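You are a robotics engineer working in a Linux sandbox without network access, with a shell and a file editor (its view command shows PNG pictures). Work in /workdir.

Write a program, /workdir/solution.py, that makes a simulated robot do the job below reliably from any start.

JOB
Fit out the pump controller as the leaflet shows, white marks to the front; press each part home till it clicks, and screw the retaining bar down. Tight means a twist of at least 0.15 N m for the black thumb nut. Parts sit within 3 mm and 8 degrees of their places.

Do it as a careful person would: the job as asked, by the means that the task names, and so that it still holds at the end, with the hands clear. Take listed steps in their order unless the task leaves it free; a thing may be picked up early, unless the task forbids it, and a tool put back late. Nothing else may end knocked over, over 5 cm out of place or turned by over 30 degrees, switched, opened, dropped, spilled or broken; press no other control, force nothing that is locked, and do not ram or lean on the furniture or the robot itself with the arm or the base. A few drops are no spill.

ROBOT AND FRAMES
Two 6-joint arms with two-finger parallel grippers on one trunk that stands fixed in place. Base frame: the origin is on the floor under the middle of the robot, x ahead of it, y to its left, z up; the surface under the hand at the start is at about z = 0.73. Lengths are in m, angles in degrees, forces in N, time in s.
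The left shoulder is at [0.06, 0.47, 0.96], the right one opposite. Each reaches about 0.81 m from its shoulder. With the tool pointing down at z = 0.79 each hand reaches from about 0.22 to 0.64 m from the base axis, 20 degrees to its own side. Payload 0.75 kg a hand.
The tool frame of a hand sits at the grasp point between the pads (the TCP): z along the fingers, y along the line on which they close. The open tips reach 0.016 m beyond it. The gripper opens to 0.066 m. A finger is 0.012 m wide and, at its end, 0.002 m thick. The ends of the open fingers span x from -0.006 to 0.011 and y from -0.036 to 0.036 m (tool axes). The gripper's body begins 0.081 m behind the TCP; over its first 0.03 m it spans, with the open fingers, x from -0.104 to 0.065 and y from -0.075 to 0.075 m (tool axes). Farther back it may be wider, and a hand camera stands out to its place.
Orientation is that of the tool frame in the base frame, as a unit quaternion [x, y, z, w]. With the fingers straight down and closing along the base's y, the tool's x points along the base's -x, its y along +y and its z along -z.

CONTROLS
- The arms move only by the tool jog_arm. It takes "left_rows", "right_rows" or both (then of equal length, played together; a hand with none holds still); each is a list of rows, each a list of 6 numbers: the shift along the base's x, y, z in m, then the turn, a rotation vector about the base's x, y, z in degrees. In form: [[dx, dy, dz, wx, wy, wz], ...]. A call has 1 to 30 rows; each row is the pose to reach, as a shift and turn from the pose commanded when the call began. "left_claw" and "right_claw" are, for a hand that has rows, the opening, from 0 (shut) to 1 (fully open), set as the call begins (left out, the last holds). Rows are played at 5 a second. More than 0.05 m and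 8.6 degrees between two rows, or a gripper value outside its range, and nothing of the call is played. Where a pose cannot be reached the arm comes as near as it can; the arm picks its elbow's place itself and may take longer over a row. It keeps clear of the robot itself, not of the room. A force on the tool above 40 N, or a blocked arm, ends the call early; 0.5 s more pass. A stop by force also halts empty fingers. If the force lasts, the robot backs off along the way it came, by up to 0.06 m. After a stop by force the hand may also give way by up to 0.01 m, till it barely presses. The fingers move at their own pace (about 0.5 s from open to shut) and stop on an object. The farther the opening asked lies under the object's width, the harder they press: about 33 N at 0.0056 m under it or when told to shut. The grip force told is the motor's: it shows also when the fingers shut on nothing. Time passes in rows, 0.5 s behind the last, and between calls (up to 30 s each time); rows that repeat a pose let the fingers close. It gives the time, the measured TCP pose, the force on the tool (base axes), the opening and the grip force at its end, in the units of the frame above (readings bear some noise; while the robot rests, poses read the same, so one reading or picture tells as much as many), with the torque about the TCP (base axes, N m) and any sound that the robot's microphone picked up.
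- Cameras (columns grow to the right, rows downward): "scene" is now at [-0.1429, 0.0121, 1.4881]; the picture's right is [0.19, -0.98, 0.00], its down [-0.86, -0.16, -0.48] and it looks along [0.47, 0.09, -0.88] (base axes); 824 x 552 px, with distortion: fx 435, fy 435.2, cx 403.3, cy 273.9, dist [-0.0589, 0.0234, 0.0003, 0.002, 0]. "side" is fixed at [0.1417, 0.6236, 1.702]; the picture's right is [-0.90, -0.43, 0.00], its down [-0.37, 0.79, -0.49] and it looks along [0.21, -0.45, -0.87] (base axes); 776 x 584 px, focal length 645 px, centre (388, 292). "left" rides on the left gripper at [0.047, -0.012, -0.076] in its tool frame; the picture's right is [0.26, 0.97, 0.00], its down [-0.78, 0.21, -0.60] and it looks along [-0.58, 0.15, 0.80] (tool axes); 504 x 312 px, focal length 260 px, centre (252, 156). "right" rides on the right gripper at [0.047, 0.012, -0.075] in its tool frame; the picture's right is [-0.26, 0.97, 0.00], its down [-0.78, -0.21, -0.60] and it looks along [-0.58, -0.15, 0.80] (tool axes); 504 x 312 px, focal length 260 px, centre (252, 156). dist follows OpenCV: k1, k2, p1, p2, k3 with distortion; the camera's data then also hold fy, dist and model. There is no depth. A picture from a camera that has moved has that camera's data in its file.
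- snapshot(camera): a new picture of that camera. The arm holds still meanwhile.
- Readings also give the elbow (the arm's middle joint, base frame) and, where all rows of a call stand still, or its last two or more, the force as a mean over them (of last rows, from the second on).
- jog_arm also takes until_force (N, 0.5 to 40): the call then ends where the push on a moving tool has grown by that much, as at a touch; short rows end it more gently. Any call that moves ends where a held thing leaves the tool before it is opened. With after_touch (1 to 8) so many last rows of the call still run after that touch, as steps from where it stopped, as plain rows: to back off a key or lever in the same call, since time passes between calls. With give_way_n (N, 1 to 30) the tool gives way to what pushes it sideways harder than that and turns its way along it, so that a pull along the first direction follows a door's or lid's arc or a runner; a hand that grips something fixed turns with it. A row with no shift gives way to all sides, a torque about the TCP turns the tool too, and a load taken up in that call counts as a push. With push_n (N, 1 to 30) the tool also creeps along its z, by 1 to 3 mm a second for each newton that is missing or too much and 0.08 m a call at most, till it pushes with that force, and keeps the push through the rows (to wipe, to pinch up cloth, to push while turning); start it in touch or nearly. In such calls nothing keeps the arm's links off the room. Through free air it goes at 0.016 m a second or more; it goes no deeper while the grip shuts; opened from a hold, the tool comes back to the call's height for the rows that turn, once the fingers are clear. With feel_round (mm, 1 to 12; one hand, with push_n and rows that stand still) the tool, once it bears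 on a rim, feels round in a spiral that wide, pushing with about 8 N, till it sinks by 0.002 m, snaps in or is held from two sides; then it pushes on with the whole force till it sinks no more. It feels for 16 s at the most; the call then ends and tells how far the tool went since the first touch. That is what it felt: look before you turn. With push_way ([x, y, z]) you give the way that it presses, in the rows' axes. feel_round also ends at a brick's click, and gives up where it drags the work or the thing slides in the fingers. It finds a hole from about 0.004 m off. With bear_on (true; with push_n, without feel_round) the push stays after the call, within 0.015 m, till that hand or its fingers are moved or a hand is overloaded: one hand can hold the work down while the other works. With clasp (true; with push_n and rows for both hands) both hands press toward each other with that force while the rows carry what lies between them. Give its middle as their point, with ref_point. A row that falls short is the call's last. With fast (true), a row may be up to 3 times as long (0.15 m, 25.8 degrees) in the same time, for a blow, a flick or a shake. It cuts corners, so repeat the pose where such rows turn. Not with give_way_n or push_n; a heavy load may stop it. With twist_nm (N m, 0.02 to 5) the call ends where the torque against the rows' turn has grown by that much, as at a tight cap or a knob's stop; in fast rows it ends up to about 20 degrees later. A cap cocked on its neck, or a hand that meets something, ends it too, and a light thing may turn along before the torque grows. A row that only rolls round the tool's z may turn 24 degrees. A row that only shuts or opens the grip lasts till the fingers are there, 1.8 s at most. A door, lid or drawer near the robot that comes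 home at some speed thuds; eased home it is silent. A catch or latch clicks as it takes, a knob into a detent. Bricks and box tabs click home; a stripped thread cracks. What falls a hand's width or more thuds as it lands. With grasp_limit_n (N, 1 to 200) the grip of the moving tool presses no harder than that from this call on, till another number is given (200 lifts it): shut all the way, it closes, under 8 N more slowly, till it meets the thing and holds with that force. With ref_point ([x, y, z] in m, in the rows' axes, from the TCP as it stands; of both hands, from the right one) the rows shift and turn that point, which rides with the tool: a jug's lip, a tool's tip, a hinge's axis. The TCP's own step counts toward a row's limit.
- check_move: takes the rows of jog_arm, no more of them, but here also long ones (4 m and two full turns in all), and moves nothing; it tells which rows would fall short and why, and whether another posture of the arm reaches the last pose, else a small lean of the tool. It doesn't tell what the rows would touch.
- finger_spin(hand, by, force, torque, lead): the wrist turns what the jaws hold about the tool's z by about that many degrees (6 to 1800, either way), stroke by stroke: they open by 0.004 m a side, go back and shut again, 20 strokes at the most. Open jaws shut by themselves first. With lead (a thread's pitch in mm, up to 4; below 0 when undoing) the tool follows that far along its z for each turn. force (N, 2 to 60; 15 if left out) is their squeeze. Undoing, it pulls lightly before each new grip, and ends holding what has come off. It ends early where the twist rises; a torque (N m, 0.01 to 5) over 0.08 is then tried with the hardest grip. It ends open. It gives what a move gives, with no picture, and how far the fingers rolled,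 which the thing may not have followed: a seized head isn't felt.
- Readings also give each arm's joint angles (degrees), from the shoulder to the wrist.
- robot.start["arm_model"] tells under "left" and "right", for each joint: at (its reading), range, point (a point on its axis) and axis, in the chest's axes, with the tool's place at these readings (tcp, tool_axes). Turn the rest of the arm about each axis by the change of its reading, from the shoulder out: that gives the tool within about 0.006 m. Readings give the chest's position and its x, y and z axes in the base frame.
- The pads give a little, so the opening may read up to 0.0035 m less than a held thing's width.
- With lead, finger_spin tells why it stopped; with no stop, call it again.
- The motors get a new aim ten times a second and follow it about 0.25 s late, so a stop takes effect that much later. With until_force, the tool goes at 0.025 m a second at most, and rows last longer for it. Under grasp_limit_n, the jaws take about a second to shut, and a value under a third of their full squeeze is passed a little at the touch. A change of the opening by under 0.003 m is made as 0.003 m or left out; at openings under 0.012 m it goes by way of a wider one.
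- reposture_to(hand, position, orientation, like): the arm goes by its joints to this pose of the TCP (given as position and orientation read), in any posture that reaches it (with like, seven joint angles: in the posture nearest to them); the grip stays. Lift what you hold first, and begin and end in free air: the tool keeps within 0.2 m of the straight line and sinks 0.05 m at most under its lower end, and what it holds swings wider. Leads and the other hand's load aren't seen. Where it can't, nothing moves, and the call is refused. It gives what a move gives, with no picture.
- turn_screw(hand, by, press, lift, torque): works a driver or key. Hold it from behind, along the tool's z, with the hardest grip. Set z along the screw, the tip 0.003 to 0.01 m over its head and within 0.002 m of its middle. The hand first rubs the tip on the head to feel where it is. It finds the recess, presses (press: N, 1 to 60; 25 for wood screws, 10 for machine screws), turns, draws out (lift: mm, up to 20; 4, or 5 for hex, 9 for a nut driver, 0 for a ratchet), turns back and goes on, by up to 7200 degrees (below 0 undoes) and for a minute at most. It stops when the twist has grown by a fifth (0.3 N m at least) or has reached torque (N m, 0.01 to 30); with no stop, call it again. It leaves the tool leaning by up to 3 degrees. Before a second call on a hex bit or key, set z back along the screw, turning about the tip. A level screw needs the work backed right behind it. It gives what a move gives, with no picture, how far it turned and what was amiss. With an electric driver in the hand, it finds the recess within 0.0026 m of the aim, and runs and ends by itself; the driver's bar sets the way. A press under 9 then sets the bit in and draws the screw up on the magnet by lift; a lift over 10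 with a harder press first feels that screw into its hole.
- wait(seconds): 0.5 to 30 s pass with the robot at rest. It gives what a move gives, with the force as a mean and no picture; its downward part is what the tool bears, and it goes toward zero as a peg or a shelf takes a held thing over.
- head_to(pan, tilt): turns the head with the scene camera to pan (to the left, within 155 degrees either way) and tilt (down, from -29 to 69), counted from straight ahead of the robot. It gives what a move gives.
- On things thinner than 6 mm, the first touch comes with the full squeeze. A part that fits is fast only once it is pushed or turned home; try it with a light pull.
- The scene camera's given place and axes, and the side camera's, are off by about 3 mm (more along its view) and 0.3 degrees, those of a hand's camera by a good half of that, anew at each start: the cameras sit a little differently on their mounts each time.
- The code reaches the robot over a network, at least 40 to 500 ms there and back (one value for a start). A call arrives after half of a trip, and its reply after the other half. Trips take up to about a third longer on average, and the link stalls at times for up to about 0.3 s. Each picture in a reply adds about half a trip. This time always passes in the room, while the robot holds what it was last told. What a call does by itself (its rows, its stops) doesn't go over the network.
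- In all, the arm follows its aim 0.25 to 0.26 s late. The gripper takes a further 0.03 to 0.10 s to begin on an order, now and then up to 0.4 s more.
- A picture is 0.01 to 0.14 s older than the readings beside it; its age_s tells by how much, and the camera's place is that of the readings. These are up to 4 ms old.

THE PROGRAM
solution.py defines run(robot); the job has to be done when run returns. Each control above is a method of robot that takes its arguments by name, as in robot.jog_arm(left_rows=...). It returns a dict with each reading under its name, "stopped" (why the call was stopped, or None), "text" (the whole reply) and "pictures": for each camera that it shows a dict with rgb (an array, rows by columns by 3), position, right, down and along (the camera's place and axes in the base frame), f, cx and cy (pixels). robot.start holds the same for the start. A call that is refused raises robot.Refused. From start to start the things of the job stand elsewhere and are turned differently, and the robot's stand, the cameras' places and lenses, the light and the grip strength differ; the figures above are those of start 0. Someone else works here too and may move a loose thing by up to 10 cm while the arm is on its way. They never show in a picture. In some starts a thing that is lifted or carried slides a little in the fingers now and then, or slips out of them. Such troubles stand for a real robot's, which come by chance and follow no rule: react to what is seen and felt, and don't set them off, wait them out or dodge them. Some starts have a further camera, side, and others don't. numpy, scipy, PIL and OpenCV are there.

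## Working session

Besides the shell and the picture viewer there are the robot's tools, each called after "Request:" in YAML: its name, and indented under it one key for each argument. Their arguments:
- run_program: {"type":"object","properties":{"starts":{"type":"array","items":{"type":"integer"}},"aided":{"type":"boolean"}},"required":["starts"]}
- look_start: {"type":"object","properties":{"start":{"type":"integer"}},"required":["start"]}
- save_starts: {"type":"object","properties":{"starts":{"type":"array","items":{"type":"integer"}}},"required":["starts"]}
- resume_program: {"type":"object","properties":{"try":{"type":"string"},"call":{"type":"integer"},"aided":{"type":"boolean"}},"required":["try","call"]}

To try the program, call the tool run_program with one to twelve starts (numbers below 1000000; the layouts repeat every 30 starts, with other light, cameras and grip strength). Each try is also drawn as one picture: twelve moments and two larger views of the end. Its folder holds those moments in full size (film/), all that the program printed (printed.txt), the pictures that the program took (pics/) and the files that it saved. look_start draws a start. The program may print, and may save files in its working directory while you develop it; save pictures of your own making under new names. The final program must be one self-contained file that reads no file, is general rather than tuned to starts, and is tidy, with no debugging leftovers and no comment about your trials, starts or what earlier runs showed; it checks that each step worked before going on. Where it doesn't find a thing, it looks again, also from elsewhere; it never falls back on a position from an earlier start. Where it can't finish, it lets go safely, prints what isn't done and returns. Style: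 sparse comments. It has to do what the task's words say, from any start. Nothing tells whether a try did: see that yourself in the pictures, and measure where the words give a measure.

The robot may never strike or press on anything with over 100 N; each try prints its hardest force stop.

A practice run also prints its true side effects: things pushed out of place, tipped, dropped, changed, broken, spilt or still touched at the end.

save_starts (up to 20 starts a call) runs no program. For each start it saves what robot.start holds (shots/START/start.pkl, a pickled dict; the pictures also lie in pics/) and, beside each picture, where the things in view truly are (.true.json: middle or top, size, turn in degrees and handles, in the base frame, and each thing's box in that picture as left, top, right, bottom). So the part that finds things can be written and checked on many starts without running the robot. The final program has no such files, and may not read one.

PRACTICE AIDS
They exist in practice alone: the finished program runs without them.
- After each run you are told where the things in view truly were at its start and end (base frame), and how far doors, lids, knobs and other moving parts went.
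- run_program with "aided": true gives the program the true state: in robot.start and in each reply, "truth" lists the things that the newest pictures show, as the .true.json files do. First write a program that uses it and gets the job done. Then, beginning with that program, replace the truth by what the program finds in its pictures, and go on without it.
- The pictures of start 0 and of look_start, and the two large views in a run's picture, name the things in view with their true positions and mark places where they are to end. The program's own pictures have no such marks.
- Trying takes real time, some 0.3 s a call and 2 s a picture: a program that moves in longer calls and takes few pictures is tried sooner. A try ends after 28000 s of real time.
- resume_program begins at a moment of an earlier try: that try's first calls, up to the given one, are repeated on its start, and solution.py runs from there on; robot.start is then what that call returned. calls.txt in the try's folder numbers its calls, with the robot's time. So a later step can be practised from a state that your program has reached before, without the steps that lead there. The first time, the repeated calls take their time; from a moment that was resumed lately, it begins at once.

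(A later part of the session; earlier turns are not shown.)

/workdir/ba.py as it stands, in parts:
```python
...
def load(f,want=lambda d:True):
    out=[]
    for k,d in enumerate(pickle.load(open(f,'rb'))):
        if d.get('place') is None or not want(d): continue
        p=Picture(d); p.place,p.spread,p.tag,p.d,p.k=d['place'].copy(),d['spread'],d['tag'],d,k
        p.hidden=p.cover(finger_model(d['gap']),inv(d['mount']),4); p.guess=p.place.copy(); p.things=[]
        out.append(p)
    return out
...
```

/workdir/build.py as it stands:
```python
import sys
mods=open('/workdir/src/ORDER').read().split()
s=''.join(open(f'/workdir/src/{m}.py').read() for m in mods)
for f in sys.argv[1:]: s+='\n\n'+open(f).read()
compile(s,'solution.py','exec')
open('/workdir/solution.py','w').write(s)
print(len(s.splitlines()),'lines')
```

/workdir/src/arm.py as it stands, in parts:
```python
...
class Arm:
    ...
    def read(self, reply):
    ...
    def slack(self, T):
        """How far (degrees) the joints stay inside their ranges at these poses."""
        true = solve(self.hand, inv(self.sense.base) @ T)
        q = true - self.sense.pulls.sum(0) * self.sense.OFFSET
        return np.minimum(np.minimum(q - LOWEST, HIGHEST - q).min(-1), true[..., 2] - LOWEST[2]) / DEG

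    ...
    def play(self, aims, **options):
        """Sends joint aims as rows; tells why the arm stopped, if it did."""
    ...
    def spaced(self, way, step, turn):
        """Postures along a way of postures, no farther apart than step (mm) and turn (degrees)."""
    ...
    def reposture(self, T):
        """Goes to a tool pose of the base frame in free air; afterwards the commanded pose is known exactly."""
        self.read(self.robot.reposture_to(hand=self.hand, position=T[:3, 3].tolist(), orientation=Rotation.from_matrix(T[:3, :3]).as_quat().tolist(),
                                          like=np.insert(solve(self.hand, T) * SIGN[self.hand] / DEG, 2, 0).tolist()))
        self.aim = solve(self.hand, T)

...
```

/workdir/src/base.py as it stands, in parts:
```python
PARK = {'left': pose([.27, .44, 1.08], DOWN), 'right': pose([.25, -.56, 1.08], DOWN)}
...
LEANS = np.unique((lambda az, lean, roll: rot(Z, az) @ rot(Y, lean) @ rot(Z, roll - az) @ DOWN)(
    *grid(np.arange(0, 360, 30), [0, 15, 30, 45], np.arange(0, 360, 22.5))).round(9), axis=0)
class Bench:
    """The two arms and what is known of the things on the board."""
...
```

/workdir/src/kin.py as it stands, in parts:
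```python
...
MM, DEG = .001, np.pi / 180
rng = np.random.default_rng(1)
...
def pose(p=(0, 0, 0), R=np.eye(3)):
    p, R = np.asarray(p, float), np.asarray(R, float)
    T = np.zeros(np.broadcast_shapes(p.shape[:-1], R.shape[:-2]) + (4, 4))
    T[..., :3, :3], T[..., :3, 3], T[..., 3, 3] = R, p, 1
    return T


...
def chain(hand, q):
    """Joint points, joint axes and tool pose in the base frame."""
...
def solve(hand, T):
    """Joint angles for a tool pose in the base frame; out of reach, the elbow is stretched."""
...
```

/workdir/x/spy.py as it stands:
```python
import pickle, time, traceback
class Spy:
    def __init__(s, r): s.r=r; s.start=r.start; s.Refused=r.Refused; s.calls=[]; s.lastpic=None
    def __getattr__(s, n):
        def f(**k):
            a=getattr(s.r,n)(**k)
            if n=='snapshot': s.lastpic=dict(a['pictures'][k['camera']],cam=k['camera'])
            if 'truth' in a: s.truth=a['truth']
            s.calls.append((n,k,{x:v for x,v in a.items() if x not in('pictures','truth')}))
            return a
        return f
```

Request:
run_program:
  starts: [3,4,8,12,13,18,23,25]
  aided: true

```text
start 3: the program crashed; ended at 6 s after 4 calls; force stops 0; side effects: none; picture: runs/010_start3/film.png
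truly, at the start (base frame, m): retaining bar middle [0.487, 0.31, 0.756], turned -90.0 degrees; red plug-in card middle [0.617, 0.264, 0.793], turned -90.0 degrees; yellow plug-in card middle [0.617, 0.399, 0.793], turned -90.0 degrees; blue plug-in card middle [0.617, 0.311, 0.793], turned 90.0 degrees; black plug-in card middle [0.617, 0.219, 0.793], turned -90.0 degrees; orange plug-in card middle [0.617, 0.354, 0.793], turned -90.0 degrees; supply module middle [0.679, -0.38, 0.772], turned -64.0 degrees; amber relay middle [0.619, -0.247, 0.75], turned -77.0 degrees; amber relay middle [0.549, -0.248, 0.75], turned 151.0 degrees; green terminal plug middle [0.478, -0.088, 0.748], turned 125.0 degrees; grey terminal plug middle [0.439, -0.289, 0.748], turned -85.0 degrees; black thumb nut middle [0.505, -0.318, 0.747], turned -95.0 degrees; black thumb nut middle [0.564, -0.35, 0.747], turned -34.0 degrees; controller frame middle [0.592, 0.0, 0.807], turned -90.0 degrees; controller kit board middle [0.562, 0.0, 0.745], turned -90.0 degrees
truly, at the end (base frame, m): retaining bar middle [0.487, 0.31, 0.756], turned -90.0 degrees; red plug-in card middle [0.617, 0.264, 0.793], turned -90.0 degrees; yellow plug-in card middle [0.617, 0.399, 0.793], turned -90.0 degrees; blue plug-in card middle [0.617, 0.311, 0.793], turned 90.0 degrees; black plug-in card middle [0.617, 0.219, 0.793], turned -90.0 degrees; orange plug-in card middle [0.617, 0.354, 0.793], turned -90.0 degrees; supply module middle [0.679, -0.38, 0.772], turned -64.0 degrees; amber relay middle [0.619, -0.247, 0.75], turned -77.0 degrees; amber relay middle [0.549, -0.248, 0.75], turned 151.0 degrees; green terminal plug middle [0.478, -0.088, 0.748], turned 125.0 degrees; grey terminal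 plug middle [0.439, -0.289, 0.748], turned -85.0 degrees; black thumb nut middle [0.505, -0.318, 0.747], turned -95.0 degrees; black thumb nut middle [0.564, -0.35, 0.747], turned -34.0 degrees
Traceback (most recent call last):
  File "solution.py", line 934, in run
    F=[t for t in truth if t['name']=='controller frame'][0]['centre']; o=np.array([F[0],F[1],.74]); out[-1]['things']=truth
      ~~~~~~~~~~~~~~~~~~~~~~~~~~~~~~~~~~~~~~~~~~~~~~~~~~~^^^
IndexError: list index out of range
Traceback (most recent call last):
  File "solution.py", line 955, in run
    print([(i,c[2]['stopped']) for i,c in enumerate(spy.calls) if c[2]['stopped']],len(spy.calls),arm.reply['time'],round(time.time()-t0),time.ctime(t0))
                                                                                                  ^^^
UnboundLocalError: cannot access local variable 'arm' where it is not associated with a value

start 4: the program crashed; ended at 5 s after 4 calls; force stops 0; side effects: none; picture: runs/010_start4/film.png
truly, at the start (base frame, m): retaining bar middle [0.287, 0.41, 0.756], turned -90.0 degrees; red plug-in card middle [0.417, 0.364, 0.793], turned -90.0 degrees; yellow plug-in card middle [0.417, 0.499, 0.793], turned -90.0 degrees; blue plug-in card middle [0.417, 0.411, 0.793], turned 90.0 degrees; black plug-in card middle [0.417, 0.319, 0.793], turned -90.0 degrees; orange plug-in card middle [0.417, 0.454, 0.793], turned -90.0 degrees; supply module middle [0.371, -0.352, 0.758], turned -90.0 degrees; amber relay middle [0.456, -0.175, 0.75], turned -105.0 degrees; amber relay middle [0.382, -0.266, 0.75], turned -112.0 degrees; green terminal plug middle [0.277, -0.076, 0.748], turned -146.0 degrees; grey terminal plug middle [0.402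, -0.131, 0.748], turned 123.0 degrees; black thumb nut middle [0.314, -0.178, 0.747], turned 71.0 degrees; black thumb nut middle [0.254, -0.224, 0.747], turned -110.0 degrees; controller frame middle [0.392, 0.1, 0.807], turned -90.0 degrees; controller kit board middle [0.362, 0.1, 0.745], turned -90.0 degrees; controller leaflet middle [0.707, 0.328, 0.863], turned -90.0 degrees
truly, at the end (base frame, m): retaining bar middle [0.287, 0.41, 0.756], turned -90.0 degrees; red plug-in card middle [0.417, 0.364, 0.793], turned -90.0 degrees; yellow plug-in card middle [0.417, 0.499, 0.793], turned -90.0 degrees; blue plug-in card middle [0.417, 0.411, 0.793], turned 90.0 degrees; black plug-in card middle [0.417, 0.319, 0.793], turned -90.0 degrees; orange plug-in card middle [0.417, 0.454, 0.793], turned -90.0 degrees; supply module middle [0.371, -0.352, 0.758], turned -90.0 degrees; amber relay middle [0.456, -0.175, 0.75], turned -105.0 degrees; amber relay middle [0.382, -0.266, 0.75], turned -112.0 degrees; green terminal plug middle [0.277, -0.076, 0.748], turned -146.0 degrees; grey terminal plug middle [0.402, -0.131, 0.748], turned 123.0 degrees; black thumb nut middle [0.314, -0.178, 0.747], turned 71.0 degrees; black thumb nut middle [0.254, -0.224, 0.747], turned -110.0 degrees
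Traceback (most recent call last):
  File "solution.py", line 934, in run
    F=[t for t in truth if t['name']=='controller frame'][0]['centre']; o=np.array([F[0],F[1],.74]); out[-1]['things']=truth
      ~~~~~~~~~~~~~~~~~~~~~~~~~~~~~~~~~~~~~~~~~~~~~~~~~~~^^^
IndexError: list index out of range
Traceback (most recent call last):
  File "solution.py", line 955, in run
    print([(i,c[2]['stopped']) for i,c in enumerate(spy.calls) if c[2]['stopped']],len(spy.calls),arm.reply['time'],round(time.time()-t0),time.ctime(t0))
                                                                                                  ^^^
UnboundLocalError: cannot access local variable 'arm' where it is not associated with a value

start 8: the program ran to its end; ended at 55 s after 40 calls; force stops 0; side effects: none; picture: runs/010_start8/film.png
truly, at the start (base frame, m): retaining bar middle [0.287, 0.46, 0.756], turned -90.0 degrees; red plug-in card middle [0.417, 0.414, 0.793], turned -90.0 degrees; yellow plug-in card middle [0.417, 0.549, 0.793], turned -90.0 degrees; blue plug-in card middle [0.417, 0.461, 0.793], turned 90.0 degrees; black plug-in card middle [0.417, 0.369, 0.793], turned -90.0 degrees; orange plug-in card middle [0.417, 0.504, 0.793], turned -90.0 degrees; supply module middle [0.386, -0.274, 0.76], turned -105.0 degrees; amber relay middle [0.433, -0.118, 0.75], turned -97.0 degrees; amber relay middle [0.321, -0.114, 0.75], turned -46.0 degrees; green terminal plug middle [0.393, -0.116, 0.748], turned -140.0 degrees; grey terminal plug middle [0.445, -0.182, 0.748], turned 165.0 degrees; black thumb nut middle [0.258, -0.096, 0.747], turned -105.0 degrees; black thumb nut middle [0.37, -0.203, 0.747], turned -105.0 degrees; controller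 frame middle [0.392, 0.15, 0.807], turned -90.0 degrees; controller kit board middle [0.362, 0.15, 0.745], turned -90.0 degrees; controller leaflet middle [0.707, 0.378, 0.863], turned -90.0 degrees
truly, at the end (base frame, m): retaining bar middle [0.287, 0.46, 0.756], turned -90.0 degrees; red plug-in card middle [0.417, 0.414, 0.793], turned -90.0 degrees; yellow plug-in card middle [0.417, 0.549, 0.793], turned -90.0 degrees; blue plug-in card middle [0.417, 0.461, 0.793], turned 90.0 degrees; black plug-in card middle [0.417, 0.369, 0.793], turned -90.0 degrees; orange plug-in card middle [0.417, 0.504, 0.793], turned -90.0 degrees; supply module middle [0.386, -0.274, 0.76], turned -105.0 degrees; amber relay middle [0.433, -0.118, 0.75], turned -97.0 degrees; amber relay middle [0.276, -0.042, 0.75], turned -47.0 degrees; green terminal plug middle [0.393, -0.116, 0.748], turned -140.0 degrees; grey terminal plug middle [0.445, -0.182, 0.748], turned 165.0 degrees; black thumb nut middle [0.258, -0.096, 0.747], turned -105.0 degrees; black thumb nut middle [0.37, -0.203, 0.747], turned -105.0 degrees; controller frame middle [0.392, 0.15, 0.807], turned -90.0 degrees; controller kit board middle [0.362, 0.15, 0.745], turned -90.0 degrees; blue antistatic t-shirt middle [0.835, 0.033, 0.779], its own corners (two of the hem, then the upper outer ends) [[0.743, 0.024, 0.74], [0.845, 0.052, 0.737], [0.754, -0.096, 0.747], [0.767, 0.092, 0.736]], the middle of its top edge [0.943, 0.001, 0.74], 12% lying open
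cal 0.65 1.0
[5.9 0.7] [2.  0.2] [3.6 0.3] [1.  0.1]
[2.6 0.3] [2.1 0.2] [0.7 0.3] [0.3 0.3]
[2.5 0.7] [2.5 0.4] [3.8 0.6] [1.9 0.3]
[1.5 0.2] [1.4 0.2] [1.8 0.4] [1.4 0.1]
[1.9 0.3] [1.8 0.1] [1.4 0.2] [1.2 0.1]
[] 40 54.5 54 Mon Dec 28 13:06:16 2026

start 12: the program crashed; ended at 7 s after 4 calls; force stops 0; side effects: none; picture: runs/010_start12/film.png
truly, at the start (base frame, m): retaining bar middle [0.287, 0.36, 0.756], turned -90.0 degrees; red plug-in card middle [0.417, 0.314, 0.793], turned -90.0 degrees; yellow plug-in card middle [0.417, 0.449, 0.793], turned -90.0 degrees; blue plug-in card middle [0.417, 0.361, 0.793], turned 90.0 degrees; black plug-in card middle [0.417, 0.269, 0.793], turned -90.0 degrees; orange plug-in card middle [0.417, 0.404, 0.793], turned -90.0 degrees; supply module middle [0.288, -0.332, 0.76], turned -83.0 degrees; amber relay middle [0.412, -0.19, 0.75], turned -26.0 degrees; amber relay middle [0.376, -0.252, 0.762], turned 104.0 degrees; green terminal plug middle [0.259, -0.114, 0.748], turned -35.0 degrees; grey terminal plug middle [0.247, -0.072, 0.748], turned -155.0 degrees; black thumb nut middle [0.418, -0.285, 0.747], turned -65.0 degrees; black thumb nut middle [0.256, -0.258, 0.747], turned 153.0 degrees; controller frame middle [0.392, 0.05, 0.807], turned -90.0 degrees; controller kit board middle [0.362, 0.05, 0.745], turned -90.0 degrees
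truly, at the end (base frame, m): retaining bar middle [0.287, 0.36, 0.756], turned -90.0 degrees; red plug-in card middle [0.417, 0.314, 0.793], turned -90.0 degrees; yellow plug-in card middle [0.417, 0.449, 0.793], turned -90.0 degrees; blue plug-in card middle [0.417, 0.361, 0.793], turned 90.0 degrees; black plug-in card middle [0.417, 0.269, 0.793], turned -90.0 degrees; orange plug-in card middle [0.417, 0.404, 0.793], turned -90.0 degrees; supply module middle [0.288, -0.332, 0.76], turned -83.0 degrees; amber relay middle [0.412, -0.19, 0.75], turned -26.0 degrees; amber relay middle [0.376, -0.252, 0.762], turned 104.0 degrees; green terminal plug middle [0.259, -0.114, 0.748], turned -35.0 degrees; grey terminal plug middle [0.247, -0.072, 0.748], turned -155.0 degrees; black thumb nut middle [0.418, -0.285, 0.747], turned -65.0 degrees; black thumb nut middle [0.256, -0.258, 0.747], turned 153.0 degrees
Traceback (most recent call last):
  File "solution.py", line 934, in run
    F=[t for t in truth if t['name']=='controller frame'][0]['centre']; o=np.array([F[0],F[1],.74]); out[-1]['things']=truth
      ~~~~~~~~~~~~~~~~~~~~~~~~~~~~~~~~~~~~~~~~~~~~~~~~~~~^^^
IndexError: list index out of range
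Traceback (most recent call last):
  File "solution.py", line 955, in run
    print([(i,c[2]['stopped']) for i,c in enumerate(spy.calls) if c[2]['stopped']],len(spy.calls),arm.reply['time'],round(time.time()-t0),time.ctime(t0))
                                                                                                  ^^^
UnboundLocalError: cannot access local variable 'arm' where it is not associated with a value

start 13: the program crashed; ended at 5 s after 4 calls; force stops 0; side effects: none; picture: runs/010_start13/film.png
truly, at the start (base frame, m): retaining bar middle [0.287, 0.41, 0.756], turned -90.0 degrees; red plug-in card middle [0.417, 0.364, 0.793], turned -90.0 degrees; yellow plug-in card middle [0.417, 0.499, 0.793], turned -90.0 degrees; blue plug-in card middle [0.417, 0.411, 0.793], turned 90.0 degrees; black plug-in card middle [0.417, 0.319, 0.793], turned -90.0 degrees; orange plug-in card middle [0.417, 0.454, 0.793], turned -90.0 degrees; supply module middle [0.41, -0.366, 0.756], turned -90.0 degrees; amber relay middle [0.453, -0.245, 0.75], turned 71.0 degrees; amber relay middle [0.268, -0.098, 0.75], turned 105.0 degrees; green terminal plug middle [0.251, 0.014, 0.748], turned 15.0 degrees; grey terminal plug middle [0.27, -0.215, 0.748], turned -23.0 degrees; black thumb nut middle [0.337, -0.147, 0.747], turned 81.0 degrees; black thumb nut middle [0.33, -0.219, 0.747], turned 29.0 degrees; controller frame middle [0.392, 0.1, 0.807], turned -90.0 degrees; controller kit board middle [0.362, 0.1, 0.745], turned -90.0 degrees; controller leaflet middle [0.707, 0.328, 0.863], turned -90.0 degrees
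truly, at the end (base frame, m): retaining bar middle [0.287, 0.41, 0.756], turned -90.0 degrees; red plug-in card middle [0.417, 0.364, 0.793], turned -90.0 degrees; yellow plug-in card middle [0.417, 0.499, 0.793], turned -90.0 degrees; blue plug-in card middle [0.417, 0.411, 0.793], turned 90.0 degrees; black plug-in card middle [0.417, 0.319, 0.793], turned -90.0 degrees; orange plug-in card middle [0.417, 0.454, 0.793], turned -90.0 degrees; supply module middle [0.41, -0.366, 0.756], turned -90.0 degrees; amber relay middle [0.453, -0.245, 0.75], turned 71.0 degrees; amber relay middle [0.268, -0.098, 0.75], turned 105.0 degrees; green terminal plug middle [0.251, 0.014, 0.748], turned 15.0 degrees; grey terminal plug middle [0.27, -0.215, 0.748], turned -23.0 degrees; black thumb nut middle [0.337, -0.147, 0.747], turned 81.0 degrees; black thumb nut middle [0.33, -0.219, 0.747], turned 29.0 degrees
Traceback (most recent call last):
  File "solution.py", line 934, in run
    F=[t for t in truth if t['name']=='controller frame'][0]['centre']; o=np.array([F[0],F[1],.74]); out[-1]['things']=truth
      ~~~~~~~~~~~~~~~~~~~~~~~~~~~~~~~~~~~~~~~~~~~~~~~~~~~^^^
IndexError: list index out of range
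Traceback (most recent call last):
  File "solution.py", line 955, in run
    print([(i,c[2]['stopped']) for i,c in enumerate(spy.calls) if c[2]['stopped']],len(spy.calls),arm.reply['time'],round(time.time()-t0),time.ctime(t0))
                                                                                                  ^^^
UnboundLocalError: cannot access local variable 'arm' where it is not associated with a value

start 18: the program crashed; ended at 6 s after 4 calls; force stops 0; side effects: none; picture: runs/010_start18/film.png
truly, at the start (base frame, m): retaining bar middle [0.287, 0.41, 0.756], turned -90.0 degrees; red plug-in card middle [0.417, 0.364, 0.793], turned -90.0 degrees; yellow plug-in card middle [0.417, 0.499, 0.793], turned -90.0 degrees; blue plug-in card middle [0.417, 0.411, 0.793], turned 90.0 degrees; black plug-in card middle [0.417, 0.319, 0.793], turned -90.0 degrees; orange plug-in card middle [0.417, 0.454, 0.793], turned -90.0 degrees; supply module middle [0.54, -0.261, 0.758], turned 0.0 degrees; amber relay middle [0.318, -0.13, 0.75], turned 170.0 degrees; amber relay middle [0.375, -0.252, 0.75], turned -43.0 degrees; green terminal plug middle [0.405, -0.171, 0.748], turned 37.0 degrees; grey terminal plug middle [0.282, 0.023, 0.748], turned 115.0 degrees; black thumb nut middle [0.327, -0.195, 0.747], turned 10.0 degrees; black thumb nut middle [0.252, -0.169, 0.747], turned -151.0 degrees; controller frame middle [0.392, 0.1, 0.807], turned -90.0 degrees; controller kit board middle [0.362, 0.1, 0.745], turned -90.0 degrees; controller leaflet middle [0.707, 0.328, 0.863], turned -90.0 degrees
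truly, at the end (base frame, m): retaining bar middle [0.287, 0.41, 0.756], turned -90.0 degrees; red plug-in card middle [0.417, 0.364, 0.793], turned -90.0 degrees; yellow plug-in card middle [0.417, 0.499, 0.793], turned -90.0 degrees; blue plug-in card middle [0.417, 0.411, 0.793], turned 90.0 degrees; black plug-in card middle [0.417, 0.319, 0.793], turned -90.0 degrees; orange plug-in card middle [0.417, 0.454, 0.793], turned -90.0 degrees; supply module middle [0.54, -0.261, 0.758], turned 0.0 degrees; amber relay middle [0.318, -0.13, 0.75], turned 170.0 degrees; amber relay middle [0.375, -0.252, 0.75], turned -43.0 degrees; green terminal plug middle [0.405, -0.171, 0.748], turned 37.0 degrees; grey terminal plug middle [0.282, 0.023, 0.748], turned 115.0 degrees; black thumb nut middle [0.327, -0.195, 0.747], turned 10.0 degrees; black thumb nut middle [0.252, -0.169, 0.747], turned -151.0 degrees
Traceback (most recent call last):
  File "solution.py", line 934, in run
    F=[t for t in truth if t['name']=='controller frame'][0]['centre']; o=np.array([F[0],F[1],.74]); out[-1]['things']=truth
      ~~~~~~~~~~~~~~~~~~~~~~~~~~~~~~~~~~~~~~~~~~~~~~~~~~~^^^
IndexError: list index out of range
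Traceback (most recent call last):
  File "solution.py", line 955, in run
    print([(i,c[2]['stopped']) for i,c in enumerate(spy.calls) if c[2]['stopped']],len(spy.calls),arm.reply['time'],round(time.time()-t0),time.ctime(t0))
                                                                                                  ^^^
UnboundLocalError: cannot access local variable 'arm' where it is not associated with a value

start 23: the program ran to its end; ended at 64 s after 40 calls; force stops 0; side effects: rack frame is still touched; picture: runs/010_start23/film.png
truly, at the start (base frame, m): retaining bar middle [0.287, 0.51, 0.756], turned -90.0 degrees; red plug-in card middle [0.417, 0.464, 0.793], turned -90.0 degrees; yellow plug-in card middle [0.417, 0.599, 0.793], turned -90.0 degrees; blue plug-in card middle [0.417, 0.511, 0.793], turned 90.0 degrees; black plug-in card middle [0.417, 0.419, 0.793], turned -90.0 degrees; orange plug-in card middle [0.417, 0.554, 0.793], turned -90.0 degrees; supply module middle [0.291, -0.221, 0.76], turned -35.0 degrees; amber relay middle [0.439, -0.037, 0.762], turned 39.0 degrees; amber relay middle [0.245, -0.102, 0.75], turned -49.0 degrees; green terminal plug middle [0.271, 0.054, 0.748], turned 80.0 degrees; grey terminal plug middle [0.277, 0.135, 0.748], turned -48.0 degrees; black thumb nut middle [0.299, -0.086, 0.747], turned -32.0 degrees; black thumb nut middle [0.242, -0.038, 0.747], turned -143.0 degrees; controller frame middle [0.392, 0.2, 0.807], turned -90.0 degrees; controller leaflet middle [0.707, 0.428, 0.863], turned -90.0 degrees; controller kit board middle [0.362, 0.2, 0.745], turned -90.0 degrees
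truly, at the end (base frame, m): retaining bar middle [0.287, 0.51, 0.756], turned -90.0 degrees; red plug-in card middle [0.417, 0.464, 0.793], turned -90.0 degrees; yellow plug-in card middle [0.417, 0.599, 0.793], turned -90.0 degrees; blue plug-in card middle [0.417, 0.511, 0.793], turned 90.0 degrees; black plug-in card middle [0.417, 0.419, 0.793], turned -90.0 degrees; orange plug-in card middle [0.417, 0.554, 0.793], turned -90.0 degrees; supply module middle [0.291, -0.221, 0.76], turned -34.0 degrees; amber relay middle [0.439, -0.037, 0.762], turned 39.0 degrees; amber relay middle [0.245, -0.102, 0.75], turned -49.0 degrees; green terminal plug middle [0.271, 0.054, 0.748], turned 80.0 degrees; grey terminal plug middle [0.277, 0.135, 0.748], turned -48.0 degrees; black thumb nut middle [0.299, -0.086, 0.747], turned -32.0 degrees; black thumb nut middle [0.242, -0.038, 0.747], turned -143.0 degrees; controller frame middle [0.392, 0.2, 0.807], turned -90.0 degrees; controller kit board middle [0.362, 0.2, 0.745], turned -90.0 degrees; yellow measuring lead middle [0.662, -0.272, 0.732]
cal 0.62 5.8
[12.1  0.6] [19.2  1.7] [27.6  2.4] [19.6  1.9]
[21.7  1.4] [33.7  2.7] [33.9  2.9] [30.9  2.8]
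[22.5  2.3] [27.3  2.6] [36.8  3.7] [44.1  4.4]
[37.4  4. ] [32.   3.7] [27.   3.3] [36.4  4.3]
[42.9  4.7] [59.9  6.5] [65.9  7.3] [71.2  7.4]
[] 40 63.9 58 Mon Dec 28 13:06:31 2026

start 25: the program ran to its end; ended at 54 s after 40 calls; force stops 0; side effects: none; picture: runs/010_start25/film.png
truly, at the start (base frame, m): retaining bar middle [0.287, 0.46, 0.756], turned -90.0 degrees; red plug-in card middle [0.417, 0.414, 0.793], turned -90.0 degrees; yellow plug-in card middle [0.417, 0.549, 0.793], turned -90.0 degrees; blue plug-in card middle [0.417, 0.461, 0.793], turned 90.0 degrees; black plug-in card middle [0.417, 0.369, 0.793], turned -90.0 degrees; orange plug-in card middle [0.417, 0.504, 0.793], turned -90.0 degrees; supply module middle [0.506, -0.305, 0.757], turned -90.0 degrees; amber relay middle [0.333, -0.188, 0.75], turned 2.0 degrees; amber relay middle [0.379, -0.2, 0.75], turned -82.0 degrees; green terminal plug middle [0.331, -0.065, 0.748], turned -167.0 degrees; grey terminal plug middle [0.25, -0.015, 0.748], turned -28.0 degrees; black thumb nut middle [0.33, -0.119, 0.747], turned -45.0 degrees; black thumb nut middle [0.255, -0.199, 0.747], turned 158.0 degrees; controller frame middle [0.392, 0.15, 0.807], turned -90.0 degrees; controller kit board middle [0.362, 0.15, 0.745], turned -90.0 degrees; controller leaflet middle [0.707, 0.378, 0.863], turned -90.0 degrees
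truly, at the end (base frame, m): retaining bar middle [0.287, 0.46, 0.756], turned -90.0 degrees; red plug-in card middle [0.417, 0.414, 0.793], turned -90.0 degrees; yellow plug-in card middle [0.417, 0.549, 0.793], turned -90.0 degrees; blue plug-in card middle [0.417, 0.461, 0.793], turned 90.0 degrees; black plug-in card middle [0.417, 0.369, 0.793], turned -90.0 degrees; orange plug-in card middle [0.417, 0.504, 0.793], turned -90.0 degrees; supply module middle [0.506, -0.305, 0.757], turned -90.0 degrees; amber relay middle [0.333, -0.188, 0.75], turned 2.0 degrees; amber relay middle [0.379, -0.2, 0.75], turned -82.0 degrees; green terminal plug middle [0.331, -0.065, 0.748], turned -167.0 degrees; grey terminal plug middle [0.25, -0.015, 0.748], turned -28.0 degrees; black thumb nut middle [0.33, -0.119, 0.747], turned -45.0 degrees; black thumb nut middle [0.255, -0.199, 0.747], turned 158.0 degrees; controller frame middle [0.392, 0.15, 0.807], turned -90.0 degrees; controller kit board middle [0.362, 0.15, 0.745], turned -90.0 degrees; blue antistatic t-shirt middle [0.835, 0.033, 0.779], its own corners (two of the hem, then the upper outer ends) [[0.743, 0.024, 0.74], [0.845, 0.052, 0.737], [0.754, -0.096, 0.747], [0.767, 0.092, 0.736]], the middle of its top edge [0.943, 0.001, 0.74], 12% lying open
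cal 0.73 6.3
[4.4 0.5] [2.8 0.2] [4.  0.1] [1.4 0.3]
[2.5 0.1] [2.2 0.4] [1.8 0.2] [2.3 0.2]
[3.7 0.3] [1.7 0.2] [1.6 0.2] [1.7 0.2]
[3.8 0.2] [2.2 0.3] [1.5 0.2] [1.  0.3]
[1.3 0.4] [1.3 0.1] [1.4 0.1] [1.4 0.1]
[] 40 53.8 51 Mon Dec 28 13:06:32 2026
```

```bash
cd /workdir; cat > x/servo.py <<'E'
def run(robot):
    spy=Spy(robot); b=Bench(spy); out=[]
    for h,arm in b.arms.items(): arm.reposture(PARK[h])
    for h in ('right',):
        arm=b.arms[h]; n=0
        def go(aims,tag):
            a0,q0=arm.aim.copy(),arm.q.copy(); arm.play(aims); out.append(dict(tag=tag,a0=a0,q0=q0,aims=np.array(aims),q=arm.q.copy(),f=arm.force,t=arm.torque))
        while n<22:
            T=pose([rng.uniform(.3,.55),rng.uniform(-.4,.05),rng.uniform(.93,.97)],LEANS[rng.integers(len(LEANS))]); q=solve(h,T)
            if arm.slack(T)<8 or abs(q[5])>2 or abs(q[3])>1.5: continue
            way=arm.spaced([arm.aim,q],35,7)
            if chain(h,way)[2][:,2,3].min()<.92: continue
            n+=1; go(list(way[1:])+[q],'far')
            q0=arm.q.copy(); arm.read(robot.wait(seconds=1)); out.append(dict(tag='wait',a0=arm.aim.copy(),q0=q0,aims=np.array([arm.aim]),q=arm.q.copy()))
            s=rng.choice([-1,1],6); e=np.eye(6)[5]*DEG
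            for k in range(3):
                g=q+rng.normal(size=6)*.15*DEG; back=g-s*np.array([1,2.2,1.5,1,1,1])*DEG
                go([[back,back,g,g],[back,back,(back+g)/2,g,g+3*e,g,g],[back,back,(back+g)/2,g,g,g,g]][k],'fresh%d'%k)
            for k in range(3):
                g=arm.aim+s*rng.uniform(0,.3,6)*DEG
                go([[g,g],[g-3*e*s[5],g,g],[g-8*e*s[5],g,g]][k],'small%d'%k)
            for k in range(2): go([arm.aim-3*e*s[5],arm.aim,arm.aim],'same')
    pickle.dump(out,open('servo.pkl','wb'))
E
python build.py x/spy.py x/servo.py
```

```text
949 lines
```

Request:
run_program:
  starts: [9,14]

```text
start 9: the program ran to its end; ended at 451 s after 225 calls; force stops 0; side effects: none; picture: runs/011_start9/film.png
truly, at the start (base frame, m): retaining bar middle [0.287, 0.31, 0.756], turned -90.0 degrees; red plug-in card middle [0.417, 0.264, 0.793], turned -90.0 degrees; yellow plug-in card middle [0.417, 0.399, 0.793], turned -90.0 degrees; blue plug-in card middle [0.417, 0.311, 0.793], turned 90.0 degrees; black plug-in card middle [0.417, 0.219, 0.793], turned -90.0 degrees; orange plug-in card middle [0.417, 0.354, 0.793], turned -90.0 degrees; supply module middle [0.551, -0.354, 0.755], turned 0.0 degrees; amber relay middle [0.418, -0.231, 0.75], turned 46.0 degrees; amber relay middle [0.45, -0.342, 0.75], turned 163.0 degrees; green terminal plug middle [0.259, -0.165, 0.748], turned -62.0 degrees; grey terminal plug middle [0.278, -0.094, 0.748], turned 84.0 degrees; black thumb nut middle [0.243, -0.056, 0.747], turned 83.0 degrees; black thumb nut middle [0.275, -0.227, 0.747], turned -179.0 degrees; controller frame middle [0.392, 0.0, 0.807], turned -90.0 degrees; controller kit board middle [0.362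, 0.0, 0.745], turned -90.0 degrees; controller leaflet middle [0.707, 0.228, 0.863], turned -90.0 degrees
truly, at the end (base frame, m): retaining bar middle [0.287, 0.31, 0.756], turned -90.0 degrees; red plug-in card middle [0.417, 0.264, 0.793], turned -90.0 degrees; yellow plug-in card middle [0.417, 0.399, 0.793], turned -90.0 degrees; blue plug-in card middle [0.417, 0.311, 0.793], turned 90.0 degrees; black plug-in card middle [0.417, 0.219, 0.793], turned -90.0 degrees; orange plug-in card middle [0.417, 0.354, 0.793], turned -90.0 degrees; supply module middle [0.551, -0.354, 0.755], turned 0.0 degrees; amber relay middle [0.418, -0.231, 0.75], turned 46.0 degrees; amber relay middle [0.45, -0.342, 0.75], turned 163.0 degrees; green terminal plug middle [0.259, -0.165, 0.748], turned -62.0 degrees; grey terminal plug middle [0.278, -0.094, 0.748], turned 84.0 degrees; black thumb nut middle [0.243, -0.056, 0.747], turned 83.0 degrees; black thumb nut middle [0.275, -0.227, 0.747], turned -179.0 degrees; controller frame middle [0.392, 0.0, 0.807], turned -90.0 degrees; controller kit board middle [0.362, 0.0, 0.745], turned -90.0 degrees; controller leaflet middle [0.707, 0.228, 0.863], turned -90.0 degrees

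start 14: the program ran to its end; ended at 395 s after 225 calls; force stops 0; side effects: none; picture: runs/011_start14/film.png
truly, at the start (base frame, m): retaining bar middle [0.287, 0.51, 0.756], turned -90.0 degrees; red plug-in card middle [0.417, 0.464, 0.793], turned -90.0 degrees; yellow plug-in card middle [0.417, 0.599, 0.793], turned -90.0 degrees; blue plug-in card middle [0.417, 0.511, 0.793], turned 90.0 degrees; black plug-in card middle [0.417, 0.419, 0.793], turned -90.0 degrees; orange plug-in card middle [0.417, 0.554, 0.793], turned -90.0 degrees; supply module middle [0.521, -0.164, 0.76], turned 19.0 degrees; amber relay middle [0.243, 0.06, 0.75], turned 96.0 degrees; amber relay middle [0.42, -0.076, 0.75], turned 25.0 degrees; green terminal plug middle [0.271, 0.001, 0.748], turned 29.0 degrees; grey terminal plug middle [0.298, -0.091, 0.748], turned 40.0 degrees; black thumb nut middle [0.354, -0.06, 0.747], turned 69.0 degrees; black thumb nut middle [0.436, -0.003, 0.747], turned -154.0 degrees; controller frame middle [0.392, 0.2, 0.807], turned -90.0 degrees; controller kit board middle [0.362, 0.2, 0.745], turned -90.0 degrees
truly, at the end (base frame, m): retaining bar middle [0.287, 0.51, 0.756], turned -90.0 degrees; red plug-in card middle [0.417, 0.464, 0.793], turned -90.0 degrees; yellow plug-in card middle [0.417, 0.599, 0.793], turned -90.0 degrees; blue plug-in card middle [0.417, 0.511, 0.793], turned 90.0 degrees; black plug-in card middle [0.417, 0.419, 0.793], turned -90.0 degrees; orange plug-in card middle [0.417, 0.554, 0.793], turned -90.0 degrees; supply module middle [0.521, -0.164, 0.76], turned 19.0 degrees; amber relay middle [0.243, 0.06, 0.75], turned 96.0 degrees; amber relay middle [0.42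, -0.076, 0.75], turned 25.0 degrees; green terminal plug middle [0.271, 0.001, 0.748], turned 29.0 degrees; grey terminal plug middle [0.298, -0.091, 0.748], turned 40.0 degrees; black thumb nut middle [0.354, -0.06, 0.747], turned 69.0 degrees; black thumb nut middle [0.436, -0.003, 0.747], turned -154.0 degrees; controller frame middle [0.392, 0.2, 0.807], turned -90.0 degrees; controller kit board middle [0.362, 0.2, 0.745], turned -90.0 degrees; yellow measuring lead middle [0.662, -0.272, 0.732]
```

```bash
cd /workdir; cat > t.py <<'E'
from devlib import *
for s in (9,14):
    D=pickle.load(open(f'runs/011_start{s}/servo.pkl','rb'))
    print('== ',s)
    for k in (1,5,8):
        for d in D[10*k:10*k+10]:
            print(f"{d['tag']:7s} daim",((d['aims'][-1]-d['a0'])/DEG).round(2),'dq',((d['q']-d['q0'])/DEG).round(2),'lag',((d['aims'][-1]-d['q'])/DEG).round(2))
        print((d['q']/DEG).round(0))
    for tag in ('wait','same'):
        print(tag,np.array([(d['q']-d['q0'])/DEG for d in D if d['tag']==tag]).std(0))
E
python t.py
```

```text
==  9
far     daim [-16.25  22.64 -43.26 -11.28  63.23  -2.31] dq [-16.22  22.4  -42.35 -10.8   63.    -2.23] lag [-0.08 -0.16 -1.27 -0.35  0.49 -0.32]
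wait    daim [0. 0. 0. 0. 0. 0.] dq [-0.01  0.02 -0.08  0.    0.02 -0.08] lag [-0.07 -0.18 -1.2  -0.35  0.47 -0.24]
fresh0  daim [ 0.14 -0.   -0.19 -0.05  0.01  0.04] dq [ 0.01  1.83 -0.4   0.12  0.47 -0.3 ] lag [ 0.05 -2.01 -0.99 -0.52  0.    0.1 ]
fresh1  daim [-0.28 -0.16  0.22 -0.02  0.03  0.07] dq [-0.17 -0.24 -0.13 -0.4   0.1   0.41] lag [-0.07 -1.93 -0.64 -0.14 -0.07 -0.23]
fresh2  daim [-0.1   0.2   0.15  0.03 -0.16 -0.  ] dq [-0.11  0.61 -0.25  0.36  0.25 -0.2 ] lag [-0.05 -2.34 -0.24 -0.47 -0.48 -0.03]
small0  daim [-0.01 -0.2  -0.28 -0.25 -0.27  0.2 ] dq [-0.01 -0.21 -0.17 -0.39 -0.25  0.2 ] lag [-0.06 -2.33 -0.34 -0.33 -0.49 -0.03]
small1  daim [-0.07 -0.23 -0.06 -0.25 -0.02  0.25] dq [ 0.01 -0.68  0.04 -0.28 -0.76  0.21] lag [-0.13 -1.88 -0.45 -0.3   0.25  0.01]
small2  daim [-0.05 -0.11 -0.1  -0.21 -0.05  0.12] dq [-0.05 -0.07  0.04 -0.41 -0.04  0.09] lag [-0.14 -1.93 -0.58 -0.09  0.24  0.04]
same    daim [0. 0. 0. 0. 0. 0.] dq [-0.01 -0.06  0.01 -0.01 -0.02 -0.12] lag [-0.13 -1.87 -0.59 -0.08  0.25  0.16]
same    daim [0. 0. 0. 0. 0. 0.] dq [-0.01 -0.01 -0.08  0.04  0.03 -0.09] lag [-0.11 -1.86 -0.51 -0.12  0.22  0.25]
[  30.   33.   67.  -26.   96. -104.]
far     daim [ -18.29  -42.9    67.26  -17.11  -36.51 -157.82] dq [ -18.07  -42.13   66.32  -16.87  -35.73 -157.7 ] lag [-0.12 -1.3   0.12 -0.29 -0.36 -0.1 ]
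wait    daim [0. 0. 0. 0. 0. 0.] dq [-0.   -0.09  0.07 -0.   -0.01 -0.  ] lag [-0.12 -1.21  0.05 -0.29 -0.35 -0.1 ]
fresh0  daim [-0.23  0.09 -0.05  0.05 -0.05 -0.01] dq [-0.57  0.07  0.23 -0.08 -0.86 -0.37] lag [ 0.22 -1.19 -0.23 -0.16  0.46  0.26]
fresh1  daim [ 0.27 -0.2   0.16 -0.12 -0.08  0.02] dq [ 0.64 -0.26  0.08 -0.41  0.46  0.58] lag [-0.15 -1.13 -0.15  0.13 -0.08 -0.3 ]
fresh2  daim [ 0.03  0.08 -0.23  0.16 -0.13 -0.17] dq [-0.23  0.14 -0.29  0.31 -0.38 -0.78] lag [ 0.11 -1.2  -0.09 -0.02  0.17  0.32]
small0  daim [ 0.23 -0.1   0.04  0.12  0.1   0.26] dq [ 0.2  -0.25  0.17 -0.03  0.1   0.89] lag [ 0.14 -1.05 -0.22  0.13  0.17 -0.31]
small1  daim [ 0.13 -0.02  0.28  0.19  0.04  0.03] dq [ 0.09  0.    0.01  0.64  0.19 -0.67] lag [ 0.17 -1.08  0.04 -0.32  0.01  0.4 ]
small2  daim [ 0.14 -0.03  0.19  0.18  0.01  0.24] dq [ 0.32 -0.06  0.46 -0.23  0.09  0.68] lag [-0.01 -1.05 -0.22  0.09 -0.06 -0.04]
same    daim [0. 0. 0. 0. 0. 0.] dq [ 0.01 -0.05  0.02 -0.    0.1  -0.12] lag [-0.02 -0.99 -0.24  0.09 -0.16  0.08]
same    daim [0. 0. 0. 0. 0. 0.] dq [-0.   -0.    0.02  0.2   0.1   0.1 ] lag [-0.02 -0.99 -0.26 -0.1  -0.26 -0.02]
[ 43.  -7. 128. -30.  41. -49.]
far     daim [-13.58  13.31 -22.04   2.51   4.38 -83.84] dq [-13.46  13.09 -21.49   2.1    4.33 -83.28] lag [-0.15 -0.27 -0.95  0.21 -0.05 -0.42]
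wait    daim [0. 0. 0. 0. 0. 0.] dq [ 0.    0.04 -0.08  0.01  0.02 -0.01] lag [-0.15 -0.31 -0.86  0.2  -0.07 -0.41]
fresh0  daim [-0.03 -0.25  0.03  0.04 -0.13  0.11] dq [-0.26  1.49 -0.46  0.6   0.31 -0.7 ] lag [ 0.07 -2.06 -0.38 -0.37 -0.51  0.41]
fresh1  daim [-0.18  0.17 -0.1   0.26 -0.11 -0.03] dq [-0.11  0.51 -0.03  0.01 -0.32  0.7 ] lag [ 0.01 -2.4  -0.44 -0.11 -0.3  -0.32]
fresh2  daim [ 0.35  0.14  0.25 -0.45 -0.1   0.03] dq [ 0.31 -0.06  0.71 -0.29 -0.07 -0.5 ] lag [ 0.04 -2.2  -0.9  -0.27 -0.34  0.21]
small0  daim [ 0.26 -0.01 -0.2  -0.13 -0.12  0.21] dq [ 0.19 -0.22 -0.07 -0.1  -0.13  0.2 ] lag [ 0.11 -1.99 -1.04 -0.3  -0.33  0.22]
small1  daim [ 0.09 -0.15 -0.08 -0.12 -0.16  0.05] dq [ 0.09 -0.1  -0.51 -0.21 -0.18 -0.3 ] lag [ 0.11 -2.04 -0.61 -0.2  -0.31  0.57]
small2  daim [ 0.08 -0.13 -0.14 -0.24 -0.19  0.17] dq [ 0.03 -0.13 -0.02 -0.19 -0.4   0.48] lag [ 0.16 -2.04 -0.73 -0.26 -0.1   0.25]
same    daim [0. 0. 0. 0. 0. 0.] dq [ 0.01 -0.1  -0.22 -0.01  0.18  0.02] lag [ 0.16 -1.94 -0.51 -0.25 -0.28  0.24]
same    daim [0. 0. 0. 0. 0. 0.] dq [ 0.03 -0.03 -0.18 -0.14  0.05 -0.02] lag [ 0.13 -1.91 -0.34 -0.11 -0.33  0.26]
[ 33.  38.  61. -14.  76.  12.]
wait [0.012 0.059 0.077 0.034 0.071 0.091]
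same [0.033 0.066 0.135 0.178 0.15  0.252]
==  14
far     daim [-16.25  22.64 -43.26 -11.28  63.23  -2.31] dq [-16.31  22.7  -42.69 -11.3   62.86  -2.29] lag [ 0.03 -0.47 -0.78 -0.23  0.18 -0.06]
wait    daim [0. 0. 0. 0. 0. 0.] dq [ 0.   -0.01 -0.03 -0.01 -0.01 -0.  ] lag [ 0.03 -0.46 -0.75 -0.23  0.19 -0.05]
fresh0  daim [ 0.14 -0.   -0.19 -0.05  0.01  0.04] dq [ 0.27  1.45  0.14 -0.1   0.1  -0.12] lag [-0.1  -1.91 -1.08 -0.18  0.1   0.11]
fresh1  daim [-0.28 -0.16  0.22 -0.02  0.03  0.07] dq [-0.29 -0.31  0.28  0.03 -0.12  0.61] lag [-0.1  -1.77 -1.14 -0.23  0.25 -0.43]
fresh2  daim [-0.1   0.2   0.15  0.03 -0.16 -0.  ] dq [-0.05  0.37 -0.21  0.09  0.   -0.51] lag [-0.16 -1.94 -0.78 -0.29  0.09  0.08]
small0  daim [-0.01 -0.2  -0.28 -0.25 -0.27  0.2 ] dq [-0.   -0.23 -0.13 -0.22 -0.19  0.09] lag [-0.16 -1.91 -0.93 -0.32  0.01  0.19]
small1  daim [-0.07 -0.23 -0.06 -0.25 -0.02  0.25] dq [-0.11 -0.18 -0.45 -0.3   0.02  0.22] lag [-0.12 -1.96 -0.54 -0.28 -0.03  0.22]
small2  daim [-0.05 -0.11 -0.1  -0.21 -0.05  0.12] dq [-0.02 -0.04 -0.12 -0.32 -0.01  0.21] lag [-0.15 -2.04 -0.51 -0.17 -0.08  0.12]
same    daim [0. 0. 0. 0. 0. 0.] dq [-0.02 -0.06 -0.01  0.03 -0.03 -0.13] lag [-0.14 -1.98 -0.5  -0.19 -0.04  0.25]
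same    daim [0. 0. 0. 0. 0. 0.] dq [ 0.   -0.02 -0.09  0.    0.12 -0.09] lag [-0.14 -1.96 -0.41 -0.19 -0.17  0.34]
[  30.   34.   67.  -26.   96. -104.]
far     daim [ -18.29  -42.9    67.26  -17.11  -36.51 -157.82] dq [ -18.02  -42.26   66.61  -17.04  -36.31 -157.3 ] lag [-0.18 -1.27  0.17 -0.28 -0.27  0.  ]
wait    daim [0. 0. 0. 0. 0. 0.] dq [-0.   -0.06  0.06 -0.01 -0.03  0.  ] lag [-0.18 -1.21  0.1  -0.28 -0.24 -0.  ]
fresh0  daim [-0.23  0.09 -0.05  0.05 -0.05 -0.01] dq [-0.35  0.04 -0.03 -0.36 -0.19 -0.07] lag [-0.05 -1.16  0.09  0.14 -0.11  0.06]
fresh1  daim [ 0.27 -0.2   0.16 -0.12 -0.08  0.02] dq [ 0.24 -0.2   0.33  0.18 -0.08  0.18] lag [-0.03 -1.17 -0.09 -0.16 -0.11 -0.1 ]
fresh2  daim [ 0.03  0.08 -0.23  0.16 -0.13 -0.17] dq [ 0.11  0.15 -0.31 -0.39 -0.01 -0.01] lag [-0.11 -1.24 -0.01  0.39 -0.23 -0.26]
small0  daim [ 0.23 -0.1   0.04  0.12  0.1   0.26] dq [ 0.01 -0.23  0.07  0.81 -0.   -0.38] lag [ 0.11 -1.12 -0.04 -0.3  -0.12  0.38]
small1  daim [ 0.13 -0.02  0.28  0.19  0.04  0.03] dq [ 0.17 -0.09  0.34 -0.11  0.01  0.3 ] lag [ 0.06 -1.05 -0.1  -0.   -0.1   0.12]
small2  daim [ 0.14 -0.03  0.19  0.18  0.01  0.24] dq [ 0.02  0.    0.21  0.21 -0.09 -0.01] lag [ 0.18 -1.08 -0.11 -0.02 -0.    0.37]
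same    daim [0. 0. 0. 0. 0. 0.] dq [ 0.11 -0.07  0.09 -0.19 -0.03  0.5 ] lag [ 0.06 -1.01 -0.2   0.17  0.03 -0.13]
same    daim [0. 0. 0. 0. 0. 0.] dq [ 0.02  0.01  0.01  0.29 -0.09 -0.68] lag [ 0.04 -1.03 -0.21 -0.12  0.12  0.56]
[ 43.  -7. 128. -30.  41. -50.]
far     daim [-13.58  13.31 -22.04   2.51   4.38 -83.84] dq [-13.68  13.29 -21.47   2.55   4.66 -83.3 ] lag [ 0.06 -0.43 -0.79 -0.13 -0.16 -0.09]
wait    daim [0. 0. 0. 0. 0. 0.] dq [ 0.01  0.04 -0.11 -0.    0.03 -0.  ] lag [ 0.06 -0.48 -0.69 -0.13 -0.19 -0.09]
fresh0  daim [-0.03 -0.25  0.03  0.04 -0.13  0.11] dq [-0.1   1.19  0.45  0.38 -0.34 -0.29] lag [ 0.12 -1.92 -1.11 -0.47  0.01  0.31]
fresh1  daim [-0.18  0.17 -0.1   0.26 -0.11 -0.03] dq [-0.1   0.26 -0.51 -0.11  0.04  0.49] lag [ 0.04 -2.   -0.7  -0.1  -0.13 -0.21]
fresh2  daim [ 0.35  0.14  0.25 -0.45 -0.1   0.03] dq [ 0.37  0.18  0.56 -0.48  0.08 -0.37] lag [ 0.02 -2.04 -1.02 -0.06 -0.32  0.2 ]
small0  daim [ 0.26 -0.01 -0.2  -0.13 -0.12  0.21] dq [ 0.09 -0.02 -0.61 -0.02 -0.08  0.16] lag [ 0.19 -2.04 -0.62 -0.17 -0.36  0.25]
small1  daim [ 0.09 -0.15 -0.08 -0.12 -0.16  0.05] dq [ 0.12 -0.29 -0.02 -0.16 -0.52 -0.17] lag [ 0.17 -1.9  -0.68 -0.13 -0.    0.47]
small2  daim [ 0.08 -0.13 -0.14 -0.24 -0.19  0.17] dq [ 0.14 -0.05 -0.07 -0.33 -0.    0.4 ] lag [ 0.11 -1.98 -0.75 -0.04 -0.19  0.23]
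same    daim [0. 0. 0. 0. 0. 0.] dq [ 0.07 -0.06 -0.   -0.09 -0.17 -0.11] lag [ 0.04 -1.92 -0.74  0.05 -0.02  0.34]
same    daim [0. 0. 0. 0. 0. 0.] dq [-0.01 -0.03 -0.03  0.07 -0.02  0.28] lag [ 0.05 -1.89 -0.72 -0.03  0.    0.07]
[ 33.  37.  61. -14.  76.  12.]
wait [0.01  0.04  0.067 0.032 0.037 0.022]
same [0.037 0.068 0.085 0.137 0.127 0.256]
```

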